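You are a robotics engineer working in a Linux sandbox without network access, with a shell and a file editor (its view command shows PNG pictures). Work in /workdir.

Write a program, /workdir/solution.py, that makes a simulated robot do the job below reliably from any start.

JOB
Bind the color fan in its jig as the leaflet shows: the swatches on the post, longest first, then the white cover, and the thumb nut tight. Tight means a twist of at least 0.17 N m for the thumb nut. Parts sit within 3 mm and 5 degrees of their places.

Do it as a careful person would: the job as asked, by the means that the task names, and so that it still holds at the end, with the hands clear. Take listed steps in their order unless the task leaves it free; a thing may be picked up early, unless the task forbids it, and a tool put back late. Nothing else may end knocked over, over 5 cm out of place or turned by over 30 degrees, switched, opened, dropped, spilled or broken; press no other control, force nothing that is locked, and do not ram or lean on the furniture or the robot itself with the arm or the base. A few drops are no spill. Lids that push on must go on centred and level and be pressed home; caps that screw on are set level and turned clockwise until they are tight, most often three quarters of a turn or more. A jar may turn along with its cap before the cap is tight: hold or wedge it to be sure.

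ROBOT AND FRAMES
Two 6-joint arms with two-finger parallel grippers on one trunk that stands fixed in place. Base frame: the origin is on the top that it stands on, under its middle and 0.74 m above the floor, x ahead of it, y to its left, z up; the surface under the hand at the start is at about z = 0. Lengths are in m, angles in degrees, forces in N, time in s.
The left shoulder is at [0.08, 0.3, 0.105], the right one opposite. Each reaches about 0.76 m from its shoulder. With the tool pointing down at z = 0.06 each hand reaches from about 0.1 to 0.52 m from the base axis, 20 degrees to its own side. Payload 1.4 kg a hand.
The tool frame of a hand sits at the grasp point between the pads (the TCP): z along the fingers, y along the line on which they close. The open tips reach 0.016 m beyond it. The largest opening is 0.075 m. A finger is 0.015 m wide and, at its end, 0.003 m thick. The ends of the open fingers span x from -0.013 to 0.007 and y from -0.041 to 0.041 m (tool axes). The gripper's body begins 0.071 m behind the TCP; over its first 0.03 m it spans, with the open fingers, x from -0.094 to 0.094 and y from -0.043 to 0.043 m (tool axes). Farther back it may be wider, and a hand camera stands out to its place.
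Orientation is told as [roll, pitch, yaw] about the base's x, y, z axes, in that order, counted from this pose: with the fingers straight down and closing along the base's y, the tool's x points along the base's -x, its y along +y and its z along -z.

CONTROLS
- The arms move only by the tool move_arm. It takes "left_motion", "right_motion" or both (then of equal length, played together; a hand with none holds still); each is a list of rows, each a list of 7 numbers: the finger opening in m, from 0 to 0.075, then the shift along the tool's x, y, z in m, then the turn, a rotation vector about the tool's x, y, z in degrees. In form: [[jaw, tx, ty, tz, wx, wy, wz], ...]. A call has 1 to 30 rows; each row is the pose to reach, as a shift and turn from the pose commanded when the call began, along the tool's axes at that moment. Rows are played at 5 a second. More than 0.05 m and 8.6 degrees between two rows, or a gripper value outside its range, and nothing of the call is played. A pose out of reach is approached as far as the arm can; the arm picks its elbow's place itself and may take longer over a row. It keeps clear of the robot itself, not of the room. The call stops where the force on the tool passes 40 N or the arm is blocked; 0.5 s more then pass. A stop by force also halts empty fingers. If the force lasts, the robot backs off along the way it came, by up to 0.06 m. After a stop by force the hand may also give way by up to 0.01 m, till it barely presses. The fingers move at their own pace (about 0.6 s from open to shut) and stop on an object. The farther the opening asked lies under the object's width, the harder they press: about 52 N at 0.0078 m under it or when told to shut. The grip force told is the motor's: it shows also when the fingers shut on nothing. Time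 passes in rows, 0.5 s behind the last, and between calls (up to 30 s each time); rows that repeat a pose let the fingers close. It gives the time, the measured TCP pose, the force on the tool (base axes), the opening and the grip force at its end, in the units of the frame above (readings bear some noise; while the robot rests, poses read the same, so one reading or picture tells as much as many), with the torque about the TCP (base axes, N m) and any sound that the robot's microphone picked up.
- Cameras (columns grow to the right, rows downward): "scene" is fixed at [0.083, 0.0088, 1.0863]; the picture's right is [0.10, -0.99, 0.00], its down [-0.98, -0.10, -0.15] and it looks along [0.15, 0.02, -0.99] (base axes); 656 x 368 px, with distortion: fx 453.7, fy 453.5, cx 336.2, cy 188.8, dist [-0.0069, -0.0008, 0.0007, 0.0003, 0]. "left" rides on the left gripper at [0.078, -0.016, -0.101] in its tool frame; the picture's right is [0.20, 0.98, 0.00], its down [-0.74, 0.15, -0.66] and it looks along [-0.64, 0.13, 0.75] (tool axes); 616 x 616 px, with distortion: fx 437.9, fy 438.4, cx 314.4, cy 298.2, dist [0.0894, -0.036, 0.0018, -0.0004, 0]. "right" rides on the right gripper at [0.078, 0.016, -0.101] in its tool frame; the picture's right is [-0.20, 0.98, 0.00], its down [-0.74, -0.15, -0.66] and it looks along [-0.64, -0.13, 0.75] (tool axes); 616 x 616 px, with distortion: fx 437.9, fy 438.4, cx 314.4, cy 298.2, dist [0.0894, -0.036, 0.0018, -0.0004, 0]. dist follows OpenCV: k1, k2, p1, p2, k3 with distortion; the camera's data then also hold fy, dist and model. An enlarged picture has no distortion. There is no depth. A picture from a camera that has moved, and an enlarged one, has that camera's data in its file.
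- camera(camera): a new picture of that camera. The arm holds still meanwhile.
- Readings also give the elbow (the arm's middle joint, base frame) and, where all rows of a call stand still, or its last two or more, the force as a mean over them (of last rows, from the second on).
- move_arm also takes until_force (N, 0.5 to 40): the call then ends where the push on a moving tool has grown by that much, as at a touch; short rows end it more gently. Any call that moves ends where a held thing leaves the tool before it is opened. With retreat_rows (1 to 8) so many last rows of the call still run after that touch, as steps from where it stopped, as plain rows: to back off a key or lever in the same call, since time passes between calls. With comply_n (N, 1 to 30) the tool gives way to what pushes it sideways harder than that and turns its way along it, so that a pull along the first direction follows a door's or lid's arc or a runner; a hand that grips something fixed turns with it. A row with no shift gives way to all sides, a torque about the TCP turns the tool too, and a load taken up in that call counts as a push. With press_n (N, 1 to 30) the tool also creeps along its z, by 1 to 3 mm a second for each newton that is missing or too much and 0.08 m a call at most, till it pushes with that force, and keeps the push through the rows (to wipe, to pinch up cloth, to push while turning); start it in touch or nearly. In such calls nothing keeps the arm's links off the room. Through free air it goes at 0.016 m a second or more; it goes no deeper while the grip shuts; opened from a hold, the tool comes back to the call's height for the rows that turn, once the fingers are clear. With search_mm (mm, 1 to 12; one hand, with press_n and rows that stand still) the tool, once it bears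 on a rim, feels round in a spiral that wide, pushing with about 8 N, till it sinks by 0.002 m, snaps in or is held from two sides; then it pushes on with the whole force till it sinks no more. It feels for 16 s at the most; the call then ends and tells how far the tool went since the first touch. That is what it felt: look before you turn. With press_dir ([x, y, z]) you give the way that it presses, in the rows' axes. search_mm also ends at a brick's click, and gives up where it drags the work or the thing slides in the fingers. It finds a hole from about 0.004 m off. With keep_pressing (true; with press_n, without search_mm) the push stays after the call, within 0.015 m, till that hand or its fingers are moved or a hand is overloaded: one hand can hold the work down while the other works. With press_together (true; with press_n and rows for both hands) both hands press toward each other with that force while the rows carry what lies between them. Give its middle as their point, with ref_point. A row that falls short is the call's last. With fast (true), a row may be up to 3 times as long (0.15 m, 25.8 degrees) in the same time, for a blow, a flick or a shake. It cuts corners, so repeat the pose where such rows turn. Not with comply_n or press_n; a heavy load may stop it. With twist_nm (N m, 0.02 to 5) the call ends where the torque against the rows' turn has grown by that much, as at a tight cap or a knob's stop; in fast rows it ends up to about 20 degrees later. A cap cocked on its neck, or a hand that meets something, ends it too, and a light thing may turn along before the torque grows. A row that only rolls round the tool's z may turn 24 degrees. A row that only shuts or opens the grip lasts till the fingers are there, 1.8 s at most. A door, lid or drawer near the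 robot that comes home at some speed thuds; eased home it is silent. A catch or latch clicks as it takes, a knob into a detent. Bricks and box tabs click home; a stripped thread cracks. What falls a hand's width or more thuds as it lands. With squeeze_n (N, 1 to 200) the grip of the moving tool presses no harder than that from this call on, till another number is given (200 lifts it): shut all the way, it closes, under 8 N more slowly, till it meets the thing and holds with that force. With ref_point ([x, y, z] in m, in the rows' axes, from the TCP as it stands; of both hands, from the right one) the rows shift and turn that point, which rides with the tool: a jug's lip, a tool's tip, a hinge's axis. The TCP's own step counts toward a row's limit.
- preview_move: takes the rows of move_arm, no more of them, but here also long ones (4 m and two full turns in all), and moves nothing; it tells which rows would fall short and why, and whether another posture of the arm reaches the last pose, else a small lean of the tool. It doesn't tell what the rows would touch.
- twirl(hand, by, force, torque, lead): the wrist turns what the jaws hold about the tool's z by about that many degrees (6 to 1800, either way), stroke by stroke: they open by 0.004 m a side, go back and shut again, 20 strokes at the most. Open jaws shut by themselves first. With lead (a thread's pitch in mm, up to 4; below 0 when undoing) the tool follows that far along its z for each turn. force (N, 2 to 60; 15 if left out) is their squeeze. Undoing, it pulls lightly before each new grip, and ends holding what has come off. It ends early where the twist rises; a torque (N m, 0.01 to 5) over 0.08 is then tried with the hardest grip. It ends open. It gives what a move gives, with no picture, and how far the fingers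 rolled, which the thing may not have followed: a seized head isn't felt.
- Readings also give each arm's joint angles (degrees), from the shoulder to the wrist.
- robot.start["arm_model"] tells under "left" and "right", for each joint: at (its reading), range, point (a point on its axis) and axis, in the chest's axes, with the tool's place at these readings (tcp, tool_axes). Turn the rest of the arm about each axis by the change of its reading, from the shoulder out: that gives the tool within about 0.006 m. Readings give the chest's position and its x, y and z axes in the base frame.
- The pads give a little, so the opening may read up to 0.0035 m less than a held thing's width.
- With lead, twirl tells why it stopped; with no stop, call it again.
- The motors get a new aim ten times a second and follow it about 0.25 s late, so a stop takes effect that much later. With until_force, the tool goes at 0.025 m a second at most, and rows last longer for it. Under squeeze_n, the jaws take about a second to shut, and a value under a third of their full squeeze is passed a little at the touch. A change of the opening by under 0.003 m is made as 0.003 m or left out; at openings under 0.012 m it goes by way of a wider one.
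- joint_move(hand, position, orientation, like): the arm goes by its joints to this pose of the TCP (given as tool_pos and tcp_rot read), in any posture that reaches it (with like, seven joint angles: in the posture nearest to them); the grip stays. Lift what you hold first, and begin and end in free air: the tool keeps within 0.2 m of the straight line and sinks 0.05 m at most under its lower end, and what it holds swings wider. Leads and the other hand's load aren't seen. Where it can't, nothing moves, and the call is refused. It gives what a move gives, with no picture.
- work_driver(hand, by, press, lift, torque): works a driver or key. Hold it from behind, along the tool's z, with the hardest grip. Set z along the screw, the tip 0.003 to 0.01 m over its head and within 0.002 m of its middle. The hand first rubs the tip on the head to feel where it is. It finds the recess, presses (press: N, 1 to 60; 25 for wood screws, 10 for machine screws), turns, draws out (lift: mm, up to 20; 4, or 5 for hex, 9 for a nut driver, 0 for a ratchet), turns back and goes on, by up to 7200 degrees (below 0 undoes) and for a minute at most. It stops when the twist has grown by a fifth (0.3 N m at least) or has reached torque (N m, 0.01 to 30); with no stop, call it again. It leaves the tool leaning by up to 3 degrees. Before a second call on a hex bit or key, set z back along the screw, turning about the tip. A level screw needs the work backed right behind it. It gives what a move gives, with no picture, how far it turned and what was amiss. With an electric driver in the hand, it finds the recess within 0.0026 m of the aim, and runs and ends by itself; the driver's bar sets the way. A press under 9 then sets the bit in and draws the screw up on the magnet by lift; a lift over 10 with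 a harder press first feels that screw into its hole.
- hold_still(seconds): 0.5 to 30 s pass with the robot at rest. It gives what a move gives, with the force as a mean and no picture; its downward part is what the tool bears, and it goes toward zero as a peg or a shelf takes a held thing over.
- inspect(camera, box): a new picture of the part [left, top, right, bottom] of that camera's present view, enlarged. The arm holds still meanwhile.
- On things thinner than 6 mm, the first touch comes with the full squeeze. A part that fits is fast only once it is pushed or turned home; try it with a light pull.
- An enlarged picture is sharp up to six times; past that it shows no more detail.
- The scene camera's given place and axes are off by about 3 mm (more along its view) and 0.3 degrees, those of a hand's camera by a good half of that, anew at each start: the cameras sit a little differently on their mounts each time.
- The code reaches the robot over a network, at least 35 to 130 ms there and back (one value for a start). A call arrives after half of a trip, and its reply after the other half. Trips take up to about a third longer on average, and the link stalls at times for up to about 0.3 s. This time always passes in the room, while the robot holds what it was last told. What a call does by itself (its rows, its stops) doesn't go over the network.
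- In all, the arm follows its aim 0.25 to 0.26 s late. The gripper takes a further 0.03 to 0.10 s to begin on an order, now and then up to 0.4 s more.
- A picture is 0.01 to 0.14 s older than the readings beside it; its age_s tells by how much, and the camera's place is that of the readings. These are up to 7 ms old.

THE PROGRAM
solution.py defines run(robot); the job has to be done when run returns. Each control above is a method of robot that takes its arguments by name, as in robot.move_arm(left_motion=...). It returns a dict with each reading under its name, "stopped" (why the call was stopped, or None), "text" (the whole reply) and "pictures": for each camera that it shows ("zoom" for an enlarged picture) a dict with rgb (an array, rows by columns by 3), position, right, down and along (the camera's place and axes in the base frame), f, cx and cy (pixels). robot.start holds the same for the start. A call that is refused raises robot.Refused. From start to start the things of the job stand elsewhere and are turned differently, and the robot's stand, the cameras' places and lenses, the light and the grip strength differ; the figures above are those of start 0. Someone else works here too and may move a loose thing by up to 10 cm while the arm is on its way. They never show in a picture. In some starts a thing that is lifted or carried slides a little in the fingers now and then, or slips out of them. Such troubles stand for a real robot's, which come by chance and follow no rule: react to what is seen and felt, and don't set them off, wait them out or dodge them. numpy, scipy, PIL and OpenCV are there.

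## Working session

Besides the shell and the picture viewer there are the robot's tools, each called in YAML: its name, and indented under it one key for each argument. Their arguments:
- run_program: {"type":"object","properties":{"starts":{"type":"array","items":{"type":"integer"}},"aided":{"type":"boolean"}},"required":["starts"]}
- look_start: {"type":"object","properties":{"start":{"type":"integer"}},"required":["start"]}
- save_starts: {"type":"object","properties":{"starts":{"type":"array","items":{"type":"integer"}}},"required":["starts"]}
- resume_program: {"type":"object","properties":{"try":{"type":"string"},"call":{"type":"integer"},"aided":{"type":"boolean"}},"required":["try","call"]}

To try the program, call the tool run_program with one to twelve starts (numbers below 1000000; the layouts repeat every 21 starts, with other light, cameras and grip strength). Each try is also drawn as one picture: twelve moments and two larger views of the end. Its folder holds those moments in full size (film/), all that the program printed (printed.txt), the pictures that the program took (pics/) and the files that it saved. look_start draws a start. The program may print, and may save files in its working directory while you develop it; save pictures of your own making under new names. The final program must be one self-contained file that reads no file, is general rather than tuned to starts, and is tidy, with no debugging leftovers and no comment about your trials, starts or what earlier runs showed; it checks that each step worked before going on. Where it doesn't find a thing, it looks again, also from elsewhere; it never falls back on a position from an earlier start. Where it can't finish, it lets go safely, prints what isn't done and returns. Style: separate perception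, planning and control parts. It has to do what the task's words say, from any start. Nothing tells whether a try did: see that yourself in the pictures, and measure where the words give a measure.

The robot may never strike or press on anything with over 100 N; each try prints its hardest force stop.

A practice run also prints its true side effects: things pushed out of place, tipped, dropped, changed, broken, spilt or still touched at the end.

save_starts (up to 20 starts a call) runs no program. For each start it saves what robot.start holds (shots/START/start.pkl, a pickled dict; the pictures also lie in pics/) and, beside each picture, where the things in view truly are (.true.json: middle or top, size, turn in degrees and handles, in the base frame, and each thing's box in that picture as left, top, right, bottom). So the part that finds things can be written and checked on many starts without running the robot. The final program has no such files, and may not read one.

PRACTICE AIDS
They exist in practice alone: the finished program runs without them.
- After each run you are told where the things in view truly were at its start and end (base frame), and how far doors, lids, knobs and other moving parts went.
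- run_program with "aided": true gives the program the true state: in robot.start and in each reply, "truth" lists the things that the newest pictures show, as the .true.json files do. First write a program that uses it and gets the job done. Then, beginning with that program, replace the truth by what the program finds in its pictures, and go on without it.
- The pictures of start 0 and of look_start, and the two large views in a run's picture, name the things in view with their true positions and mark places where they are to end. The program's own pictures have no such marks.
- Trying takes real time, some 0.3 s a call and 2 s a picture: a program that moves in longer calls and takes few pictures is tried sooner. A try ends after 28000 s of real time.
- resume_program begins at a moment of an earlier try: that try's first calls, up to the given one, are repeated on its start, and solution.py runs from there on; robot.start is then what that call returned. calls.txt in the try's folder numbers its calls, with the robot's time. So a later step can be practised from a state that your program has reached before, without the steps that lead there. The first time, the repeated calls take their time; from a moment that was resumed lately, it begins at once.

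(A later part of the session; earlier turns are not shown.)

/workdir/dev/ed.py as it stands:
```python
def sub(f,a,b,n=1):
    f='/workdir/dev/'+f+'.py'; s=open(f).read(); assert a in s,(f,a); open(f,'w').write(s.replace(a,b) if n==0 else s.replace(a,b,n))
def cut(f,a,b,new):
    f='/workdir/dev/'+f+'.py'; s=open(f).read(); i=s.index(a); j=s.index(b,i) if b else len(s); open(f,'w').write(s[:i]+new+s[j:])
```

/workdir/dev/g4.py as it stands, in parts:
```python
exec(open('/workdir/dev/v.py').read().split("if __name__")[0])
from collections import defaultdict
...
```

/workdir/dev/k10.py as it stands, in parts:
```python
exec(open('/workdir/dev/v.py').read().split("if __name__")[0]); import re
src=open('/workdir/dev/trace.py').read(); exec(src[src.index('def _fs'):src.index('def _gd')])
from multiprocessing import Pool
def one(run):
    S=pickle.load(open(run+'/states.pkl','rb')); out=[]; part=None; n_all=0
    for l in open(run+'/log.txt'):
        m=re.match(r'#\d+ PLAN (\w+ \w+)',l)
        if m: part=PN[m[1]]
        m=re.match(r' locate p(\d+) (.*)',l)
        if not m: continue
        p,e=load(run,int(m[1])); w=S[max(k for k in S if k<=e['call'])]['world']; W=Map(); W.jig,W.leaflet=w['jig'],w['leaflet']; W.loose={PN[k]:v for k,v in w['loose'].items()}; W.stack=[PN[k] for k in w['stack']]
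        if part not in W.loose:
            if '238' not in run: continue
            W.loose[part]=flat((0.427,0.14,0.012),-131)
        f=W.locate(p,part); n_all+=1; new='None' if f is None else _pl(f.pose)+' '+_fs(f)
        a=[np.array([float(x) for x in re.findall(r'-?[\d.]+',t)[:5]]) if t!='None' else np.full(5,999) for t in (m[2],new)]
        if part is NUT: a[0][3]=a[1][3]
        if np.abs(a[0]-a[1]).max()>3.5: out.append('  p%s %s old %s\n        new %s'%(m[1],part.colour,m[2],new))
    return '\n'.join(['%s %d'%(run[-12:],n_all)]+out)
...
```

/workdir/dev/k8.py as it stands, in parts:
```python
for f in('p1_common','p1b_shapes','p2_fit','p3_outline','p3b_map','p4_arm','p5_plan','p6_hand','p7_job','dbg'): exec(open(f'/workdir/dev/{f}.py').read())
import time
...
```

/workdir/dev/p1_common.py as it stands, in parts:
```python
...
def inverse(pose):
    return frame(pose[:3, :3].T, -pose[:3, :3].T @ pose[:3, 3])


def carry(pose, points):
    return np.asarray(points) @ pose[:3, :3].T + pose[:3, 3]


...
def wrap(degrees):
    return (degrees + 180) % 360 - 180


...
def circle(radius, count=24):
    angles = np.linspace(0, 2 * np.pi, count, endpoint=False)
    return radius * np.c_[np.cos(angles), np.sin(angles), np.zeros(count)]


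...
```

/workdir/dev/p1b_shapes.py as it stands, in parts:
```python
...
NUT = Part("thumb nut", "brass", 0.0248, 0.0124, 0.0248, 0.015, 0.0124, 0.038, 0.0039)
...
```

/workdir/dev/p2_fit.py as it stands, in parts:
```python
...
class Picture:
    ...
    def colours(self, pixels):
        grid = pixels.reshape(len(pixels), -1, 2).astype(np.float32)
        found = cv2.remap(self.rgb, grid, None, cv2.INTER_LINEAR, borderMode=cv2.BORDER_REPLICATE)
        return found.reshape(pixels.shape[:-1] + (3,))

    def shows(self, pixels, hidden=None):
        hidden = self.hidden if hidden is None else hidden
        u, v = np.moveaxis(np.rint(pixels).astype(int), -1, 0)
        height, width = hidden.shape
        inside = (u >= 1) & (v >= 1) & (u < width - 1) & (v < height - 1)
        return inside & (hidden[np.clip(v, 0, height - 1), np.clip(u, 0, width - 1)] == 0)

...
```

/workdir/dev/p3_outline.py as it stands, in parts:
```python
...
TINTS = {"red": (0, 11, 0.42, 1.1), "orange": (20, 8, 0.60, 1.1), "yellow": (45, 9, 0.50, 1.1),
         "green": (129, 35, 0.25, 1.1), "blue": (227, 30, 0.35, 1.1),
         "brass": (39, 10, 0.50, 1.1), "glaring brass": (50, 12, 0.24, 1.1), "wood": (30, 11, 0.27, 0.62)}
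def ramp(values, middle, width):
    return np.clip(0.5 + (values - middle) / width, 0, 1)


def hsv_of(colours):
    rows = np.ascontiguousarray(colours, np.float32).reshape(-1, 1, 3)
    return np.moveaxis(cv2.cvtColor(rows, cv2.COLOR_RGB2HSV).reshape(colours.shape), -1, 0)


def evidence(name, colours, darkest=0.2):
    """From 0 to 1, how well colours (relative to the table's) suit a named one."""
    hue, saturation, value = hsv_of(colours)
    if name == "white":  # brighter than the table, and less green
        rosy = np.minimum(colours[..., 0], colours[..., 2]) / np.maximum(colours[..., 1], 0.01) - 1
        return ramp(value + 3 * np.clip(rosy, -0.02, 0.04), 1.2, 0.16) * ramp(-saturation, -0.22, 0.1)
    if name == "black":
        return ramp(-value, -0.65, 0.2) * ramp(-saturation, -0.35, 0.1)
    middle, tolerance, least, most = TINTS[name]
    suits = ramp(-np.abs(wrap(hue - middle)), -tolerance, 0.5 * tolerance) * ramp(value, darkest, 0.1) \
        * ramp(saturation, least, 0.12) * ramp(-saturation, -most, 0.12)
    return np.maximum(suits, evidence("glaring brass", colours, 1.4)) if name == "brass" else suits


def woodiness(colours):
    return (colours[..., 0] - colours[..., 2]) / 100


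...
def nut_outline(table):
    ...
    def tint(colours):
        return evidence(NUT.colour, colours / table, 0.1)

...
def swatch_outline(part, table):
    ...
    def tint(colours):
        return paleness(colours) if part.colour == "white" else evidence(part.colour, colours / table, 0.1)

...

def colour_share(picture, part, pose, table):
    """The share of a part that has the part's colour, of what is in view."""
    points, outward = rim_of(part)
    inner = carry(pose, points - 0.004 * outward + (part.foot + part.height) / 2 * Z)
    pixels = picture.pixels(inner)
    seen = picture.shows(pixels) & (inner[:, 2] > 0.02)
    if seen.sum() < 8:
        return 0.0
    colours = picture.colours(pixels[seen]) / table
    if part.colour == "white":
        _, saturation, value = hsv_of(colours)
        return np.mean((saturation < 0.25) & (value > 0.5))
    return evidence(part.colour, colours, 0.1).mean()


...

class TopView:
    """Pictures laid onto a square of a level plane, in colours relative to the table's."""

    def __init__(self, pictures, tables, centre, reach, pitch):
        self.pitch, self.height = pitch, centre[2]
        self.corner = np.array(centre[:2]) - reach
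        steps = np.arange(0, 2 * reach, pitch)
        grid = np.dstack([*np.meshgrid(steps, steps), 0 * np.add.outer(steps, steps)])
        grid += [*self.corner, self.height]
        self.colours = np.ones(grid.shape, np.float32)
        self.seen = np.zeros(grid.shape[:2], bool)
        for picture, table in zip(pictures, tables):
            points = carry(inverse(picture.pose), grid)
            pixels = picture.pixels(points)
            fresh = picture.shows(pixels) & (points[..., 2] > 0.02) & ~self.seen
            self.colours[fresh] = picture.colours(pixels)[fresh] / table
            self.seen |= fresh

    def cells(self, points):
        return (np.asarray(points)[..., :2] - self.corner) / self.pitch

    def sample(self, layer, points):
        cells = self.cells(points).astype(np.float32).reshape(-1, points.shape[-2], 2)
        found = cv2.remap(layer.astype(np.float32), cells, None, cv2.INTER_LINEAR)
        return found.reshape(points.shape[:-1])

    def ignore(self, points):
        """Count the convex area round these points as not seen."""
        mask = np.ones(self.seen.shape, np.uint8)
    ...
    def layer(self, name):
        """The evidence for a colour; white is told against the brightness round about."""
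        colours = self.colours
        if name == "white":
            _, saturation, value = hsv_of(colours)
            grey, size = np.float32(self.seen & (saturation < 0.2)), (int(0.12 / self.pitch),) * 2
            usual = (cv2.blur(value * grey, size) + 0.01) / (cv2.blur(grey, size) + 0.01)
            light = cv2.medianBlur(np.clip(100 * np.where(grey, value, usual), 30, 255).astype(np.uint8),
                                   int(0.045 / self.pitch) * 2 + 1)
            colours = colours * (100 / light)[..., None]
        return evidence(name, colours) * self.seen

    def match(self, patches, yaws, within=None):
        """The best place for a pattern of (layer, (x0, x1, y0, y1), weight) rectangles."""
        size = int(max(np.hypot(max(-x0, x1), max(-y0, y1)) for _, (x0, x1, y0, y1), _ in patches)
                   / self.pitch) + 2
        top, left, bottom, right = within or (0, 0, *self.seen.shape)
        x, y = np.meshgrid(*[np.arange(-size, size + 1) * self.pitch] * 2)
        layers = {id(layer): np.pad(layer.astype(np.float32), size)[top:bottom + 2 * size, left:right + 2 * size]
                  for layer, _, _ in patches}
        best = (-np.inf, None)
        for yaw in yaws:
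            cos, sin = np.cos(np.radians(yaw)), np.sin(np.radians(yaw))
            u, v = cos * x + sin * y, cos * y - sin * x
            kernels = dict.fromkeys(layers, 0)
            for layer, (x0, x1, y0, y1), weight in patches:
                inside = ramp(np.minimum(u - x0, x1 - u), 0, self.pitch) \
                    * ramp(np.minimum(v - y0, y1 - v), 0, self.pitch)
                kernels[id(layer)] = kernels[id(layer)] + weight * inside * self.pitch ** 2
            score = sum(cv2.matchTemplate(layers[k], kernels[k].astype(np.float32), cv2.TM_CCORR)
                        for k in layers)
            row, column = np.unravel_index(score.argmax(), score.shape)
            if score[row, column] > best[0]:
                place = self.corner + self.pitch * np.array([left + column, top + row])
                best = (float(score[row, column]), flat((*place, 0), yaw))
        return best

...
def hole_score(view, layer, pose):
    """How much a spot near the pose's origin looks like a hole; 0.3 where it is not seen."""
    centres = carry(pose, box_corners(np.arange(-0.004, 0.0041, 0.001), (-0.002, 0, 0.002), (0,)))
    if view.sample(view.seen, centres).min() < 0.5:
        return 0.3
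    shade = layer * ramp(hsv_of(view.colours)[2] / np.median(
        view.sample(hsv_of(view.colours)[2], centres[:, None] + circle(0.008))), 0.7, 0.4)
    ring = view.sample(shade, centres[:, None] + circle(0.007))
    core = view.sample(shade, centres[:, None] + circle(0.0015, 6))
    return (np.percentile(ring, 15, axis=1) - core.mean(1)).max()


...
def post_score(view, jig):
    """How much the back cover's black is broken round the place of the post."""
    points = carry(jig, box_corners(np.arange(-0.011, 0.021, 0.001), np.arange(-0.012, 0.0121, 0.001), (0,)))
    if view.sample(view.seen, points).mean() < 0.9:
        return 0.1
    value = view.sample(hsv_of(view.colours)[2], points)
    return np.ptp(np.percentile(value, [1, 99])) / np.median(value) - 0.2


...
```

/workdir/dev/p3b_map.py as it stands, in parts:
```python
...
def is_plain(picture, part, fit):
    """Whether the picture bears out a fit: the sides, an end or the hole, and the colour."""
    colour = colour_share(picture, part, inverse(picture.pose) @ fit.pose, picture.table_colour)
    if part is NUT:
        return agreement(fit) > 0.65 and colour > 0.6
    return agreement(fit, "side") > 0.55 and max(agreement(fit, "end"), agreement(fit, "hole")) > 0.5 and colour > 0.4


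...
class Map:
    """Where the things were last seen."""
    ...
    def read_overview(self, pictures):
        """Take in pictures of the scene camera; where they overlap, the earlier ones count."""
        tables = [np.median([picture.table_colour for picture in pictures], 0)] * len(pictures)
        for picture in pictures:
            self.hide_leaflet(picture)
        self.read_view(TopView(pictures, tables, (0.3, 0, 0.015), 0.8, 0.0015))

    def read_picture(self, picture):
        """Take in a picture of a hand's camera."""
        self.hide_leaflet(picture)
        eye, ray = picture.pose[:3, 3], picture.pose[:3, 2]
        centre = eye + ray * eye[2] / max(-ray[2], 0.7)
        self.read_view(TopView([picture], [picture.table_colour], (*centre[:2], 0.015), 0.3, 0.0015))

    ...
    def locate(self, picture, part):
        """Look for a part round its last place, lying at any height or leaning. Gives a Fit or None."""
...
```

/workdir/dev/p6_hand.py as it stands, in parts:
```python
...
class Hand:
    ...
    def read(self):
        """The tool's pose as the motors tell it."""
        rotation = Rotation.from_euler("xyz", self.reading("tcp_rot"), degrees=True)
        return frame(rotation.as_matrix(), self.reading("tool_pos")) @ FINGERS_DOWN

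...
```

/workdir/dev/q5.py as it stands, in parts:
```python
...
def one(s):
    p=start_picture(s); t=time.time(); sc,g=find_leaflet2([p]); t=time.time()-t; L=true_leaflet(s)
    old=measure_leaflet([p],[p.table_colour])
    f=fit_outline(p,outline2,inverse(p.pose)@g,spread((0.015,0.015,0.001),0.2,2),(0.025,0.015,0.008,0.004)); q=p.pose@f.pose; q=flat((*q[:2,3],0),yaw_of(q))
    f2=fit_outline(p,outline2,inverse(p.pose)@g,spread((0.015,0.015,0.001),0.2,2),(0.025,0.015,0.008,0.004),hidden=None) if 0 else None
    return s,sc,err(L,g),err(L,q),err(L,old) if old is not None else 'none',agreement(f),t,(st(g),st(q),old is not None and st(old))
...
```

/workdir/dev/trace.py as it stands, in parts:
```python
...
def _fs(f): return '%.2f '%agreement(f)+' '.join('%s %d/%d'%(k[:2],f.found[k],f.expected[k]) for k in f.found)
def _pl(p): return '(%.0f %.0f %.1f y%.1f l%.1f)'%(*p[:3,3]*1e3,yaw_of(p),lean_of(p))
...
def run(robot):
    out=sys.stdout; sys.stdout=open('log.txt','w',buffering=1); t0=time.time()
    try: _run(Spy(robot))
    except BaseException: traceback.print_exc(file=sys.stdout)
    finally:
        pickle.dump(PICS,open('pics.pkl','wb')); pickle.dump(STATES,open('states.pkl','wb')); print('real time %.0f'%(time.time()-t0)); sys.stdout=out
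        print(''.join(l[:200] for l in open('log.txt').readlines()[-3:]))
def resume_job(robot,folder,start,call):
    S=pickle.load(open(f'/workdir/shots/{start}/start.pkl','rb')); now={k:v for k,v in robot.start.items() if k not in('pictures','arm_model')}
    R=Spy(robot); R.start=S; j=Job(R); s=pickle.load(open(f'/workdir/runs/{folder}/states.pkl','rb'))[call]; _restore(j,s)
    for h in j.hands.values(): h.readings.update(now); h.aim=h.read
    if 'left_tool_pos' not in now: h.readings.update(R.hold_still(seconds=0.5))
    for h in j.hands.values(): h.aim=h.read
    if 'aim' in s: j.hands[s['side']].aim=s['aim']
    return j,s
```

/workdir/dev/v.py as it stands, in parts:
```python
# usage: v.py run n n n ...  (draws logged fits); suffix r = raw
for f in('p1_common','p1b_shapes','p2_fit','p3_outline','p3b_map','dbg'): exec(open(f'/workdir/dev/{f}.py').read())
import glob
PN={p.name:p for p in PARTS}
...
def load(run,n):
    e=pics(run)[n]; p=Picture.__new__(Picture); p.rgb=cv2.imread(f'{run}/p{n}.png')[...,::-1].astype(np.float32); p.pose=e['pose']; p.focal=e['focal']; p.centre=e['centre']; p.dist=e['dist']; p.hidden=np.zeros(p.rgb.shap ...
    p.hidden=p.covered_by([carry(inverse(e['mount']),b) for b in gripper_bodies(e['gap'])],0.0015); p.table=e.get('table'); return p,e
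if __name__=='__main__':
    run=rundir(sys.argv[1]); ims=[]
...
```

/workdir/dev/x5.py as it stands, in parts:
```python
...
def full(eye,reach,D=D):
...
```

View /workdir/m.png

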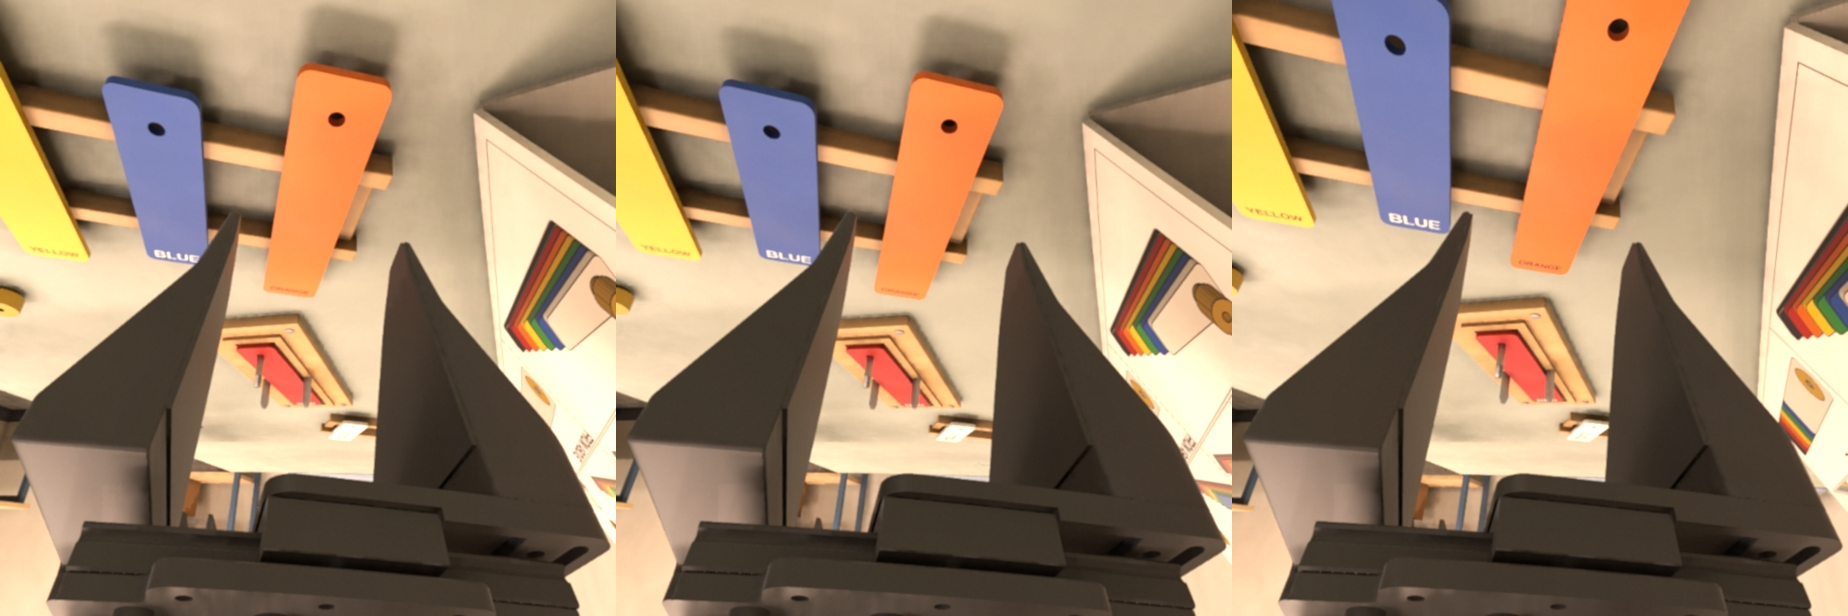

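```bash
cd /workdir; cp -r dev/bak54 /tmp/bak54_copy 2>/dev/null; python - <<'E'
exec(open('/workdir/dev/ed.py').read())
cut('p3_outline','def evidence(','def woodiness','''def likeness(name, colours, darkest):
    """From 0 to 1, how well colours (relative to the table's) suit a named one."""
    hue, saturation, value = hsv_of(colours)
    if name == "white":  # brighter than the table, and less green
        rosy = np.minimum(colours[..., 0], colours[..., 2]) / np.maximum(colours[..., 1], 0.01) - 1
        return ramp(value + 3 * np.clip(rosy, -0.02, 0.04), 1.2, 0.16) * ramp(-saturation, -0.22, 0.1)
    if name == "pale":
        return np.float32((saturation < 0.25) & (value > 0.5))
    if name == "black":
        return ramp(-value, -0.65, 0.2) * ramp(-saturation, -0.35, 0.1)
    middle, tolerance, least, most = TINTS[name]
    suits = ramp(-np.abs(wrap(hue - middle)), -tolerance, 0.5 * tolerance) * ramp(value, darkest, 0.1) \\
        * ramp(saturation, least, 0.12) * ramp(-saturation, -most, 0.12)
    return np.maximum(suits, likeness("glaring brass", colours, 1.4)) if name == "brass" else suits


def evidence(name, colours, table, darkest=0.2):
    """The likeness of a picture's colours to a named one; an overexposed red may be stronger than it reads."""
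    relative, overexposed = colours / table, colours[..., 0] > 248
    best = likeness(name, relative, darkest)
    for gain in (1.15, 1.3) if overexposed.any() else ():
        best[overexposed] = np.maximum(best[overexposed], likeness(name, relative[overexposed] * (gain, 1, 1), darkest))
    return best


''')
sub('p3_outline','return evidence(NUT.colour, colours / table, 0.1)','return evidence(NUT.colour, colours, table, 0.1)')
sub('p3_outline','evidence(part.colour, colours / table, 0.1)','evidence(part.colour, colours, table, 0.1)')
cut('p3_outline','    colours = picture.colours(pixels[seen]) / table','# ----','''    name = "pale" if part.colour == "white" else part.colour
    return evidence(name, picture.colours(pixels[seen]), picture.table_colour, 0.1).mean()


''')
sub('p3_outline','def colour_share(picture, part, pose, table):','def colour_share(picture, part, pose):')
sub('p3b_map','colour_share(picture, part, inverse(picture.pose) @ fit.pose, picture.table_colour)','colour_share(picture, part, inverse(picture.pose) @ fit.pose)')
cut('p3_outline','class TopView:','    def cells(','''class TopView:
    """Pictures laid onto a square of a level plane."""

    def __init__(self, pictures, centre, reach, pitch):
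        self.pitch, self.height = pitch, centre[2]
        self.corner = np.array(centre[:2]) - reach
        self.table = np.median([picture.table_colour for picture in pictures], 0)
        steps = np.arange(0, 2 * reach, pitch)
        grid = np.dstack([*np.meshgrid(steps, steps), 0 * np.add.outer(steps, steps)])
        grid += [*self.corner, self.height]
        self.colours = np.full(grid.shape, self.table, np.float32)
        self.seen = np.zeros(grid.shape[:2], bool)
        for picture in pictures:
            points = carry(inverse(picture.pose), grid)
            pixels = picture.pixels(points)
            fresh = picture.shows(pixels) & (points[..., 2] > 0.02) & ~self.seen
            self.colours[fresh] = picture.colours(pixels)[fresh]
            self.seen |= fresh
        _, self.saturation, self.brightness = hsv_of(self.colours / self.table)

''')
cut('p3_outline','        colours = self.colours\n','    def match(','''        table = self.table
        if name == "white":
            grey, size = np.float32(self.seen & (self.saturation < 0.2)), (int(0.12 / self.pitch),) * 2
            usual = (cv2.blur(self.brightness * grey, size) + 0.01) / (cv2.blur(grey, size) + 0.01)
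            light = cv2.medianBlur(np.clip(100 * np.where(grey, self.brightness, usual), 30, 255).astype(np.uint8),
                                   int(0.045 / self.pitch) * 2 + 1)
            table = table * (light / 100)[..., None]
        return evidence(name, self.colours, table) * self.seen

''')
sub('p3_outline','''    shade = layer * ramp(hsv_of(view.colours)[2] / np.median(
        view.sample(hsv_of(view.colours)[2], centres[:, None] + circle(0.008))), 0.7, 0.4)
''','''    usual = np.median(view.sample(view.brightness, centres[:, None] + circle(0.008)))
    shade = layer * ramp(view.brightness / usual, 0.7, 0.4)
''')
sub('p3_outline','view.sample(hsv_of(view.colours)[2], points)','view.sample(view.brightness, points)')
sub('p3b_map','''        tables = [np.median([picture.table_colour for picture in pictures], 0)] * len(pictures)
''','')
sub('p3b_map','TopView(pictures, tables, ','TopView(pictures, ')
sub('p3b_map','TopView([picture], [picture.table_colour], ','TopView([picture], ',0)
E
grep -n "TopView\|evidence(\|colour_share" dev/p*_*.py dev/dbg.py dev/trace.py; diff dev/bak54/p3_outline.py dev/p3_outline.py | head -150; awk 'length>120' dev/p*_*.py
```

```text
dev/p3_outline.py:36:def evidence(name, colours, table, darkest=0.2):
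dev/p3_outline.py:131:        return evidence(NUT.colour, colours, table, 0.1)
dev/p3_outline.py:162:        return paleness(colours) if part.colour == "white" else evidence(part.colour, colours, table, 0.1)
dev/p3_outline.py:186:def colour_share(picture, part, pose):
dev/p3_outline.py:195:    return evidence(name, picture.colours(pixels[seen]), picture.table_colour, 0.1).mean()
dev/p3_outline.py:202:class TopView:
dev/p3_outline.py:245:        return evidence(name, self.colours, table) * self.seen
dev/p3b_map.py:70:    colour = colour_share(picture, part, inverse(picture.pose) @ fit.pose)
dev/p3b_map.py:152:        self.read_view(TopView(pictures, (0.3, 0, 0.015), 0.8, 0.0015))
dev/p3b_map.py:159:        self.read_view(TopView([picture], (*centre[:2], 0.015), 0.3, 0.0015))
dev/p3b_map.py:188:        found = find_jig(TopView([picture], middle, 0.2, 0.0015))
dev/p3b_map.py:214:                view = TopView([picture], (*centre[:2], height + part.height), 0.18, 0.0012)
20c20
< def evidence(name, colours, darkest=0.2):
---
> def likeness(name, colours, darkest):
25a26,27
>     if name == "pale":
>         return np.float32((saturation < 0.25) & (value > 0.5))
31c33,42
<     return np.maximum(suits, evidence("glaring brass", colours, 1.4)) if name == "brass" else suits
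---
>     return np.maximum(suits, likeness("glaring brass", colours, 1.4)) if name == "brass" else suits
> 
> 
> def evidence(name, colours, table, darkest=0.2):
>     """The likeness of a picture's colours to a named one; an overexposed red may be stronger than it reads."""
>     relative, overexposed = colours / table, colours[..., 0] > 248
>     best = likeness(name, relative, darkest)
>     for gain in (1.15, 1.3) if overexposed.any() else ():
>         best[overexposed] = np.maximum(best[overexposed], likeness(name, relative[overexposed] * (gain, 1, 1), darkest))
>     return best
120c131
<         return evidence(NUT.colour, colours / table, 0.1)
---
>         return evidence(NUT.colour, colours, table, 0.1)
151c162
<         return paleness(colours) if part.colour == "white" else evidence(part.colour, colours / table, 0.1)
---
>         return paleness(colours) if part.colour == "white" else evidence(part.colour, colours, table, 0.1)
175c186
< def colour_share(picture, part, pose, table):
---
> def colour_share(picture, part, pose):
183,187c194,195
<     colours = picture.colours(pixels[seen]) / table
<     if part.colour == "white":
<         _, saturation, value = hsv_of(colours)
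<         return np.mean((saturation < 0.25) & (value > 0.5))
<     return evidence(part.colour, colours, 0.1).mean()
---
>     name = "pale" if part.colour == "white" else part.colour
>     return evidence(name, picture.colours(pixels[seen]), picture.table_colour, 0.1).mean()
195c203
<     """Pictures laid onto a square of a level plane, in colours relative to the table's."""
---
>     """Pictures laid onto a square of a level plane."""
197c205
<     def __init__(self, pictures, tables, centre, reach, pitch):
---
>     def __init__(self, pictures, centre, reach, pitch):
199a208
>         self.table = np.median([picture.table_colour for picture in pictures], 0)
203c212
<         self.colours = np.ones(grid.shape, np.float32)
---
>         self.colours = np.full(grid.shape, self.table, np.float32)
205c214
<         for picture, table in zip(pictures, tables):
---
>         for picture in pictures:
209c218
<             self.colours[fresh] = picture.colours(pixels)[fresh] / table
---
>             self.colours[fresh] = picture.colours(pixels)[fresh]
210a220
>         _, self.saturation, self.brightness = hsv_of(self.colours / self.table)
228c238
<         colours = self.colours
---
>         table = self.table
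230,233c240,242
<             _, saturation, value = hsv_of(colours)
<             grey, size = np.float32(self.seen & (saturation < 0.2)), (int(0.12 / self.pitch),) * 2
<             usual = (cv2.blur(value * grey, size) + 0.01) / (cv2.blur(grey, size) + 0.01)
<             light = cv2.medianBlur(np.clip(100 * np.where(grey, value, usual), 30, 255).astype(np.uint8),
---
>             grey, size = np.float32(self.seen & (self.saturation < 0.2)), (int(0.12 / self.pitch),) * 2
>             usual = (cv2.blur(self.brightness * grey, size) + 0.01) / (cv2.blur(grey, size) + 0.01)
>             light = cv2.medianBlur(np.clip(100 * np.where(grey, self.brightness, usual), 30, 255).astype(np.uint8),
235,236c244,245
<             colours = colours * (100 / light)[..., None]
<         return evidence(name, colours) * self.seen
---
>             table = table * (light / 100)[..., None]
>         return evidence(name, self.colours, table) * self.seen
318,319c327,328
<     shade = layer * ramp(hsv_of(view.colours)[2] / np.median(
<         view.sample(hsv_of(view.colours)[2], centres[:, None] + circle(0.008))), 0.7, 0.4)
---
>     usual = np.median(view.sample(view.brightness, centres[:, None] + circle(0.008)))
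>     shade = layer * ramp(view.brightness / usual, 0.7, 0.4)
347c356
<     value = view.sample(hsv_of(view.colours)[2], points)
---
>     value = view.sample(view.brightness, points)
```

```bash
cd /workdir; cat > dev/g5.py <<'E'
# usage: g5.py old|new R,G,B runs... : locate with the picture's gain changed
import sys
V=open('/workdir/dev/v.py').read().split("if __name__")[0]
if sys.argv[1]=='old': V=V.replace("exec(open(f'/workdir/dev/{f}.py').read())","exec(open(f'/workdir/dev/bak54/{f}.py' if f[0]=='p' else f'/workdir/dev/{f}.py').read())")
exec(V); import re
src=open('/workdir/dev/trace.py').read(); exec(src[src.index('def _fs'):src.index('def _gd')])
from multiprocessing import Pool
TARGET=np.array(eval(sys.argv[2]),np.float32)
def one(run):
    S=pickle.load(open(run+'/states.pkl','rb')); out=[]; part=None; n_all=0
    for l in open(run+'/log.txt'):
        m=re.match(r'#\d+ PLAN (\w+ \w+)',l)
        if m: part=PN[m[1]]
        m=re.match(r' locate p(\d+) (.*)',l)
        if not m: continue
        p,e=load(run,int(m[1])); w=S[max(k for k in S if k<=e['call'])]['world']; W=Map(); W.jig,W.leaflet=w['jig'],w['leaflet']; W.loose={PN[k]:v for k,v in w['loose'].items()}; W.stack=[PN[k] for k in w['stack']]
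        if part not in W.loose: continue
        if TARGET.any():
            q,_=load(run,int(m[1])); p.rgb=np.clip(p.rgb*np.maximum(TARGET/q.table_colour,1 if TARGET[0]>150 else 0),0,255).astype(np.float32)
        f=W.locate(p,part); n_all+=1; new='None' if f is None else _pl(f.pose)+' '+_fs(f)
        a=[np.array([float(x) for x in re.findall(r'-?[\d.]+',t)[:5]]) if t!='None' else np.full(5,999) for t in (m[2],new)]
        if part is NUT: a[0][3]=a[1][3]
        if np.abs(a[0]-a[1]).max()>3.5: out.append('  p%s %s old %s | new %s'%(m[1],part.colour,m[2][:40],new[:100]))
    return '\n'.join(['%s %d'%(run[-12:],n_all)]+out)
if __name__=='__main__':
    with Pool(2) as P:
        for r in P.imap(one,[d for a in sys.argv[3:] for d in sorted(glob.glob('/workdir/runs/'+a+'*'))]): print(r)
E
export OMP_NUM_THREADS=1; time python dev/g5.py new 0,0,0 054; time python dev/g5.py new 220,190,160 054
```

```text
054_start271 9
054_start274 6
054_start275 8
054_start276 9
054_start277 8
054_start279 8
054_start280 7
054_start281 9
054_start282 11
054_start285 7
054_start286 8
054_start287 8
054_start271 9
054_start274 6
054_start275 8
054_start276 9
054_start277 8
054_start279 8
054_start280 7
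054_start281 9
054_start282 11
054_start285 7
054_start286 8
054_start287 8
real	0m21.376s
user	0m38.285s
sys	0m0.312s

real	0m25.380s
user	0m47.178s
sys	0m0.406s
```

```bash
cd /workdir; export OMP_NUM_THREADS=1; for t in 240,205,175 235,235,215; do for v in old new; do echo == $v $t; python dev/g5.py $v $t 054 053| grep -v '^05'; done; done
```

```text
== old 240,205,175
  p13 orange old (321 190 12.6 y-95.6 l0.7) 0.99 en 40/42 | new None
  p32 orange old (325 -71 18.4 y-89.9 l0.2) 0.91 en 19/21 | new (324 -75 23.4 y-89.9 l0.9) 0.81 en 19/21 ho 8/24 si 94/105
  p33 orange old (325 -72 18.3 y-90.1 l0.0) 0.93 en 19/21 | new None
  p35 yellow old (188 195 16.6 y-95.8 l0.5) 1.00 en 21/21 | new None
  p14 orange old (399 281 9.7 y-59.5 l1.3) 1.00 en 41/42  | new None
  p24 yellow old (289 207 12.2 y-59.3 l0.2) 0.99 en 40/42 | new None
  p13 orange old (318 216 13.6 y-93.8 l0.5) 1.00 en 41/42 | new None
  p23 yellow old (183 218 16.8 y-94.3 l0.3) 0.99 en 21/21 | new None
  p55 white old (174 -278 13.3 y-110.4 l2.1) 1.00 en 21/ | new None
  p14 orange old (290 225 14.1 y-82.0 l0.6) 0.99 en 40/42 | new None
  p25 yellow old (155 195 17.1 y-82.1 l0.6) 1.00 en 21/21 | new None
  p35 yellow old (277 -33 36.7 y-90.5 l6.4) 0.96 br 14/14 | new None
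  p36 yellow old (277 -33 36.9 y-90.6 l6.4) 0.94 en 40/42 | new None
  p65 white old (326 -331 11.4 y-115.4 l1.8) 0.98 en 39/ | new None
  p76 brass old (122 -481 1.7 y120.6 l2.0) 0.95 br 17/17 | new None
  p11 orange old (187 219 15.4 y-60.3 l0.4) 1.00 en 21/21 | new None
  p24 yellow old (79 147 13.4 y-60.3 l0.3) 0.99 en 39/40  | new None
  p31 yellow old (262 60 0.2 y0.3 l0.3) 0.98 en 38/42 ho  | new None
  p13 orange old (290 188 12.7 y-79.2 l0.6) 1.00 en 41/42 | new None
  p23 yellow old (157 155 16.4 y-79.5 l0.5) 1.00 en 21/21 | new None
  p12 orange old (395 210 11.4 y-114.5 l1.0) 0.99 en 40/4 | new None
  p23 yellow old (268 261 13.2 y-114.4 l0.8) 0.98 en 38/4 | new None
  p53 white old (320 -328 11.6 y-115.0 l1.6) 0.98 en 39/ | new None
  p22 yellow old (259 159 13.7 y-70.4 l0.6) 1.00 en 21/21 | new None
  p54 white old (163 -321 9.6 y-108.6 l3.7) 1.00 en 24/2 | new None
  p12 orange old (192 126 20.2 y-50.2 l0.1) 1.00 en 21/21 | new None
  p24 yellow old (90 34 17.7 y-50.3 l0.4) 1.00 en 21/21 s | new None
  p30 yellow old (234 -152 -1.2 y-45.1 l0.3) 0.92 en 26/4 | new None
  p84 brass old (269 -5 2.5 y150.3 l1.4) 0.94 br 7/7 si  | new None
  p14 orange old (314 201 11.8 y-81.6 l0.7) 1.00 en 41/42 | new None
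  p24 yellow old (176 174 14.9 y-81.7 l0.2) 1.00 en 21/21 | new (200 9 15.4 y98.3 l5.0) 0.90 en 13/21 si 70/71
  p12 orange old (353 223 12.4 y-98.4 l1.0) 1.00 en 41/42 | new None
  p26 yellow old (218 236 18.0 y-98.8 l0.8) 1.00 en 21/21 | new None
  p12 orange old (442 147 11.0 y-120.1 l0.6) 0.98 en 39/4 | new None
  p22 yellow old (322 209 14.0 y-119.9 l0.3) 0.99 en 40/4 | new None
  p59 white old (292 -331 12.3 y-108.1 l1.6) 0.98 en 38/ | new None
  p11 orange old (194 224 15.0 y-60.6 l0.6) 1.00 en 21/21 | new None
  p23 yellow old (84 151 13.9 y-60.5 l0.2) 1.00 en 24/24  | new None
  p31 yellow old (168 -1 3.0 y-90.1 l0.7) 1.00 en 21/21 h | new None
  p62 white old (232 -343 13.1 y-92.6 l1.8) 0.99 en 29/3 | new None
  p13 orange old (402 204 11.7 y-114.6 l0.9) 0.99 en 40/4 | new None
  p23 yellow old (275 255 13.8 y-114.5 l0.6) 0.98 en 38/4 | new None
  p55 white old (325 -338 12.4 y-115.5 l1.7) 0.99 en 40/ | new None
  p12 orange old (434 140 12.7 y-115.5 l0.5) 0.99 en 39/4 | new None
  p22 yellow old (309 195 13.1 y-115.5 l0.4) 0.99 br 14/1 | new None
  p54 white old (343 -349 12.2 y-115.9 l1.2) 0.98 en 34/ | new None
  p16 orange old (288 12 16.8 y-68.7 l1.4) 1.00 en 21/21  | new None
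  p27 yellow old (164 -42 16.9 y-68.9 l1.5) 0.97 en 21/21 | new None
  p65 white old (508 -511 12.1 y-77.5 l1.1) 1.00 br 14/1 | new None
  p66 white old (507 -512 10.7 y-77.5 l1.1) 1.00 br 12/1 | new None
  p76 brass old (438 -84 -1.1 y60.3 l0.7) 0.96 br 15/15  | new None
  p13 orange old (317 198 11.7 y-81.7 l0.6) 0.99 en 40/42 | new None
  p23 yellow old (179 172 15.1 y-81.7 l0.5) 1.00 en 21/21 | new None
  p61 white old (383 -119 -2.6 y-89.7 l1.3) 0.98 en 39/4 | new None
  p12 orange old (311 153 12.9 y-85.0 l0.6) 1.00 en 41/42 | new None
  p22 yellow old (176 133 15.5 y-85.2 l0.5) 1.00 en 21/21 | new None
  p12 orange old (501 171 11.0 y-122.6 l1.1) 0.98 en 39/4 | new None
  p23 yellow old (382 240 12.8 y-122.7 l0.9) 0.98 en 38/4 | new None
  p72 brass old (417 -276 -5.7 y151.5 l0.7) 0.82 br 18/1 | new (417 -276 14.0 y-178.5 l179.5) 0.88 br 34/45 ho 12/12 si 50/52
  p12 orange old (164 -9 19.1 y-26.5 l1.4) 0.94 en 28/42  | new None
  p23 yellow old (112 -138 10.9 y-26.4 l0.3) 1.00 en 21/2 | new None
  p24 yellow old (114 -138 12.3 y-26.5 l0.4) 0.96 en 40/4 | new None
  p15 orange old (329 188 14.3 y-81.0 l0.4) 0.99 en 40/42 | new None
  p27 yellow old (195 158 18.5 y-81.2 l0.9) 1.00 en 21/21 | new None
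  p66 white old (371 -344 10.4 y-95.4 l2.2) 0.97 en 36/4 | new None
  p77 brass old (451 -62 -3.4 y149.9 l1.3) 0.99 br 18/18 | new None
  p79 brass old (451 -61 -2.2 y150.5 l1.0) 0.99 br 17/17 | new None
  p12 orange old (151 111 13.2 y-16.7 l0.9) 1.00 en 21/21 | new None
  p24 yellow old (118 -22 14.8 y-16.8 l1.0) 1.00 en 21/21 | new None
  p13 orange old (265 20 17.4 y-68.5 l1.0) 0.98 en 21/21  | new None
  p31 yellow old (141 -37 16.9 y-68.3 l1.4) 1.00 en 21/21 | new None
  p74 white old (494 -498 12.7 y-77.2 l0.9) 0.99 br 13/1 | new None
  p14 orange old (448 194 12.0 y-85.7 l0.5) 1.00 en 42/42 | new None
  p26 yellow old (315 173 13.2 y-85.5 l0.5) 1.00 en 31/31 | new None
  p27 yellow old (319 170 14.2 y-85.8 l1.1) 1.00 en 21/21 | new None
  p62 white old (188 -369 11.7 y-102.8 l2.6) 1.00 en 42/ | new None
== new 240,205,175
  p32 orange old (325 -71 18.4 y-89.9 l0.2) 0.91 en 19/21 | new (324 -75 23.2 y-89.9 l1.0) 0.82 en 18/21 ho 8/24 si 98/107
  p33 orange old (325 -72 18.3 y-90.1 l0.0) 0.93 en 19/21 | new (324 -77 24.5 y-89.4 l4.2) 0.84 en 19/21 ho 5/24 si 99/101
  p84 brass old (269 -5 2.5 y150.3 l1.4) 0.94 br 7/7 si  | new None
== old 235,235,215
  p13 orange old (321 190 12.6 y-95.6 l0.7) 0.99 en 40/42 | new None
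  p32 orange old (325 -71 18.4 y-89.9 l0.2) 0.91 en 19/21 | new (324 -75 23.2 y-89.9 l1.0) 0.82 en 18/21 ho 9/24 si 97/106
  p33 orange old (325 -72 18.3 y-90.1 l0.0) 0.93 en 19/21 | new None
  p35 yellow old (188 195 16.6 y-95.8 l0.5) 1.00 en 21/21 | new None
  p24 yellow old (289 207 12.2 y-59.3 l0.2) 0.99 en 40/42 | new None
  p13 orange old (318 216 13.6 y-93.8 l0.5) 1.00 en 41/42 | new None
  p23 yellow old (183 218 16.8 y-94.3 l0.3) 0.99 en 21/21 | new None
  p55 white old (174 -278 13.3 y-110.4 l2.1) 1.00 en 21/ | new (173 -278 17.3 y-110.3 l6.5) 0.88 en 21/21 ho 10/24 si 75/75
  p14 orange old (290 225 14.1 y-82.0 l0.6) 0.99 en 40/42 | new None
  p25 yellow old (155 195 17.1 y-82.1 l0.6) 1.00 en 21/21 | new None
  p35 yellow old (277 -33 36.7 y-90.5 l6.4) 0.96 br 14/14 | new None
  p36 yellow old (277 -33 36.9 y-90.6 l6.4) 0.94 en 40/42 | new None
  p76 brass old (122 -481 1.7 y120.6 l2.0) 0.95 br 17/17 | new None
  p11 orange old (187 219 15.4 y-60.3 l0.4) 1.00 en 21/21 | new None
  p24 yellow old (79 147 13.4 y-60.3 l0.3) 0.99 en 39/40  | new None
  p31 yellow old (262 60 0.2 y0.3 l0.3) 0.98 en 38/42 ho  | new None
  p23 yellow old (157 155 16.4 y-79.5 l0.5) 1.00 en 21/21 | new (186 -1 14.8 y100.6 l5.5) 0.89 en 11/21 si 70/70
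  p12 orange old (395 210 11.4 y-114.5 l1.0) 0.99 en 40/4 | new None
  p23 yellow old (268 261 13.2 y-114.4 l0.8) 0.98 en 38/4 | new None
  p22 yellow old (259 159 13.7 y-70.4 l0.6) 1.00 en 21/21 | new None
  p12 orange old (192 126 20.2 y-50.2 l0.1) 1.00 en 21/21 | new None
  p24 yellow old (90 34 17.7 y-50.3 l0.4) 1.00 en 21/21 s | new None
  p30 yellow old (234 -152 -1.2 y-45.1 l0.3) 0.92 en 26/4 | new None
  p84 brass old (269 -5 2.5 y150.3 l1.4) 0.94 br 7/7 si  | new None
  p24 yellow old (176 174 14.9 y-81.7 l0.2) 1.00 en 21/21 | new (200 9 15.3 y98.3 l5.0) 0.90 en 13/21 si 70/71
  p12 orange old (353 223 12.4 y-98.4 l1.0) 1.00 en 41/42 | new None
  p26 yellow old (218 236 18.0 y-98.8 l0.8) 1.00 en 21/21 | new None
  p12 orange old (442 147 11.0 y-120.1 l0.6) 0.98 en 39/4 | new None
  p22 yellow old (322 209 14.0 y-119.9 l0.3) 0.99 en 40/4 | new None
  p11 orange old (194 224 15.0 y-60.6 l0.6) 1.00 en 21/21 | new None
  p23 yellow old (84 151 13.9 y-60.5 l0.2) 1.00 en 24/24  | new None
  p31 yellow old (168 -1 3.0 y-90.1 l0.7) 1.00 en 21/21 h | new None
  p13 orange old (402 204 11.7 y-114.6 l0.9) 0.99 en 40/4 | new None
  p23 yellow old (275 255 13.8 y-114.5 l0.6) 0.98 en 38/4 | new None
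  p12 orange old (434 140 12.7 y-115.5 l0.5) 0.99 en 39/4 | new None
  p22 yellow old (309 195 13.1 y-115.5 l0.4) 0.99 br 14/1 | new None
  p16 orange old (288 12 16.8 y-68.7 l1.4) 1.00 en 21/21  | new None
  p27 yellow old (164 -42 16.9 y-68.9 l1.5) 0.97 en 21/21 | new None
  p65 white old (508 -511 12.1 y-77.5 l1.1) 1.00 br 14/1 | new None
  p66 white old (507 -512 10.7 y-77.5 l1.1) 1.00 br 12/1 | new None
  p76 brass old (438 -84 -1.1 y60.3 l0.7) 0.96 br 15/15  | new None
  p13 orange old (317 198 11.7 y-81.7 l0.6) 0.99 en 40/42 | new None
  p23 yellow old (179 172 15.1 y-81.7 l0.5) 1.00 en 21/21 | new None
  p12 orange old (311 153 12.9 y-85.0 l0.6) 1.00 en 41/42 | new None
  p22 yellow old (176 133 15.5 y-85.2 l0.5) 1.00 en 21/21 | new None
  p12 orange old (501 171 11.0 y-122.6 l1.1) 0.98 en 39/4 | new None
  p23 yellow old (382 240 12.8 y-122.7 l0.9) 0.98 en 38/4 | new None
  p12 orange old (164 -9 19.1 y-26.5 l1.4) 0.94 en 28/42  | new None
  p23 yellow old (112 -138 10.9 y-26.4 l0.3) 1.00 en 21/2 | new None
  p24 yellow old (114 -138 12.3 y-26.5 l0.4) 0.96 en 40/4 | new None
  p15 orange old (329 188 14.3 y-81.0 l0.4) 0.99 en 40/42 | new None
  p27 yellow old (195 158 18.5 y-81.2 l0.9) 1.00 en 21/21 | new None
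  p79 brass old (451 -61 -2.2 y150.5 l1.0) 0.99 br 17/17 | new None
  p24 yellow old (118 -22 14.8 y-16.8 l1.0) 1.00 en 21/21 | new None
  p13 orange old (265 20 17.4 y-68.5 l1.0) 0.98 en 21/21  | new None
  p31 yellow old (141 -37 16.9 y-68.3 l1.4) 1.00 en 21/21 | new None
  p14 orange old (448 194 12.0 y-85.7 l0.5) 1.00 en 42/42 | new None
  p26 yellow old (315 173 13.2 y-85.5 l0.5) 1.00 en 31/31 | new None
  p27 yellow old (319 170 14.2 y-85.8 l1.1) 1.00 en 21/21 | new None
  p62 white old (188 -369 11.7 y-102.8 l2.6) 1.00 en 42/ | new None
== new 235,235,215
  p32 orange old (325 -71 18.4 y-89.9 l0.2) 0.91 en 19/21 | new (324 -75 22.8 y-89.9 l1.2) 0.84 en 19/21 ho 9/24 si 99/107
  p33 orange old (325 -72 18.3 y-90.1 l0.0) 0.93 en 19/21 | new (324 -77 24.2 y-89.4 l3.9) 0.84 en 18/21 ho 5/24 si 100/101
  p55 white old (174 -278 13.3 y-110.4 l2.1) 1.00 en 21/ | new (173 -278 17.2 y-110.3 l6.5) 0.88 en 21/21 ho 10/24 si 75/75
  p84 brass old (269 -5 2.5 y150.3 l1.4) 0.94 br 7/7 si  | new None
  p72 brass old (417 -276 -5.7 y151.5 l0.7) 0.82 br 18/1 | new (417 -274 -1.9 y2.6 l0.2) 0.82 br 19/19 ho 2/16 si 50/52
```

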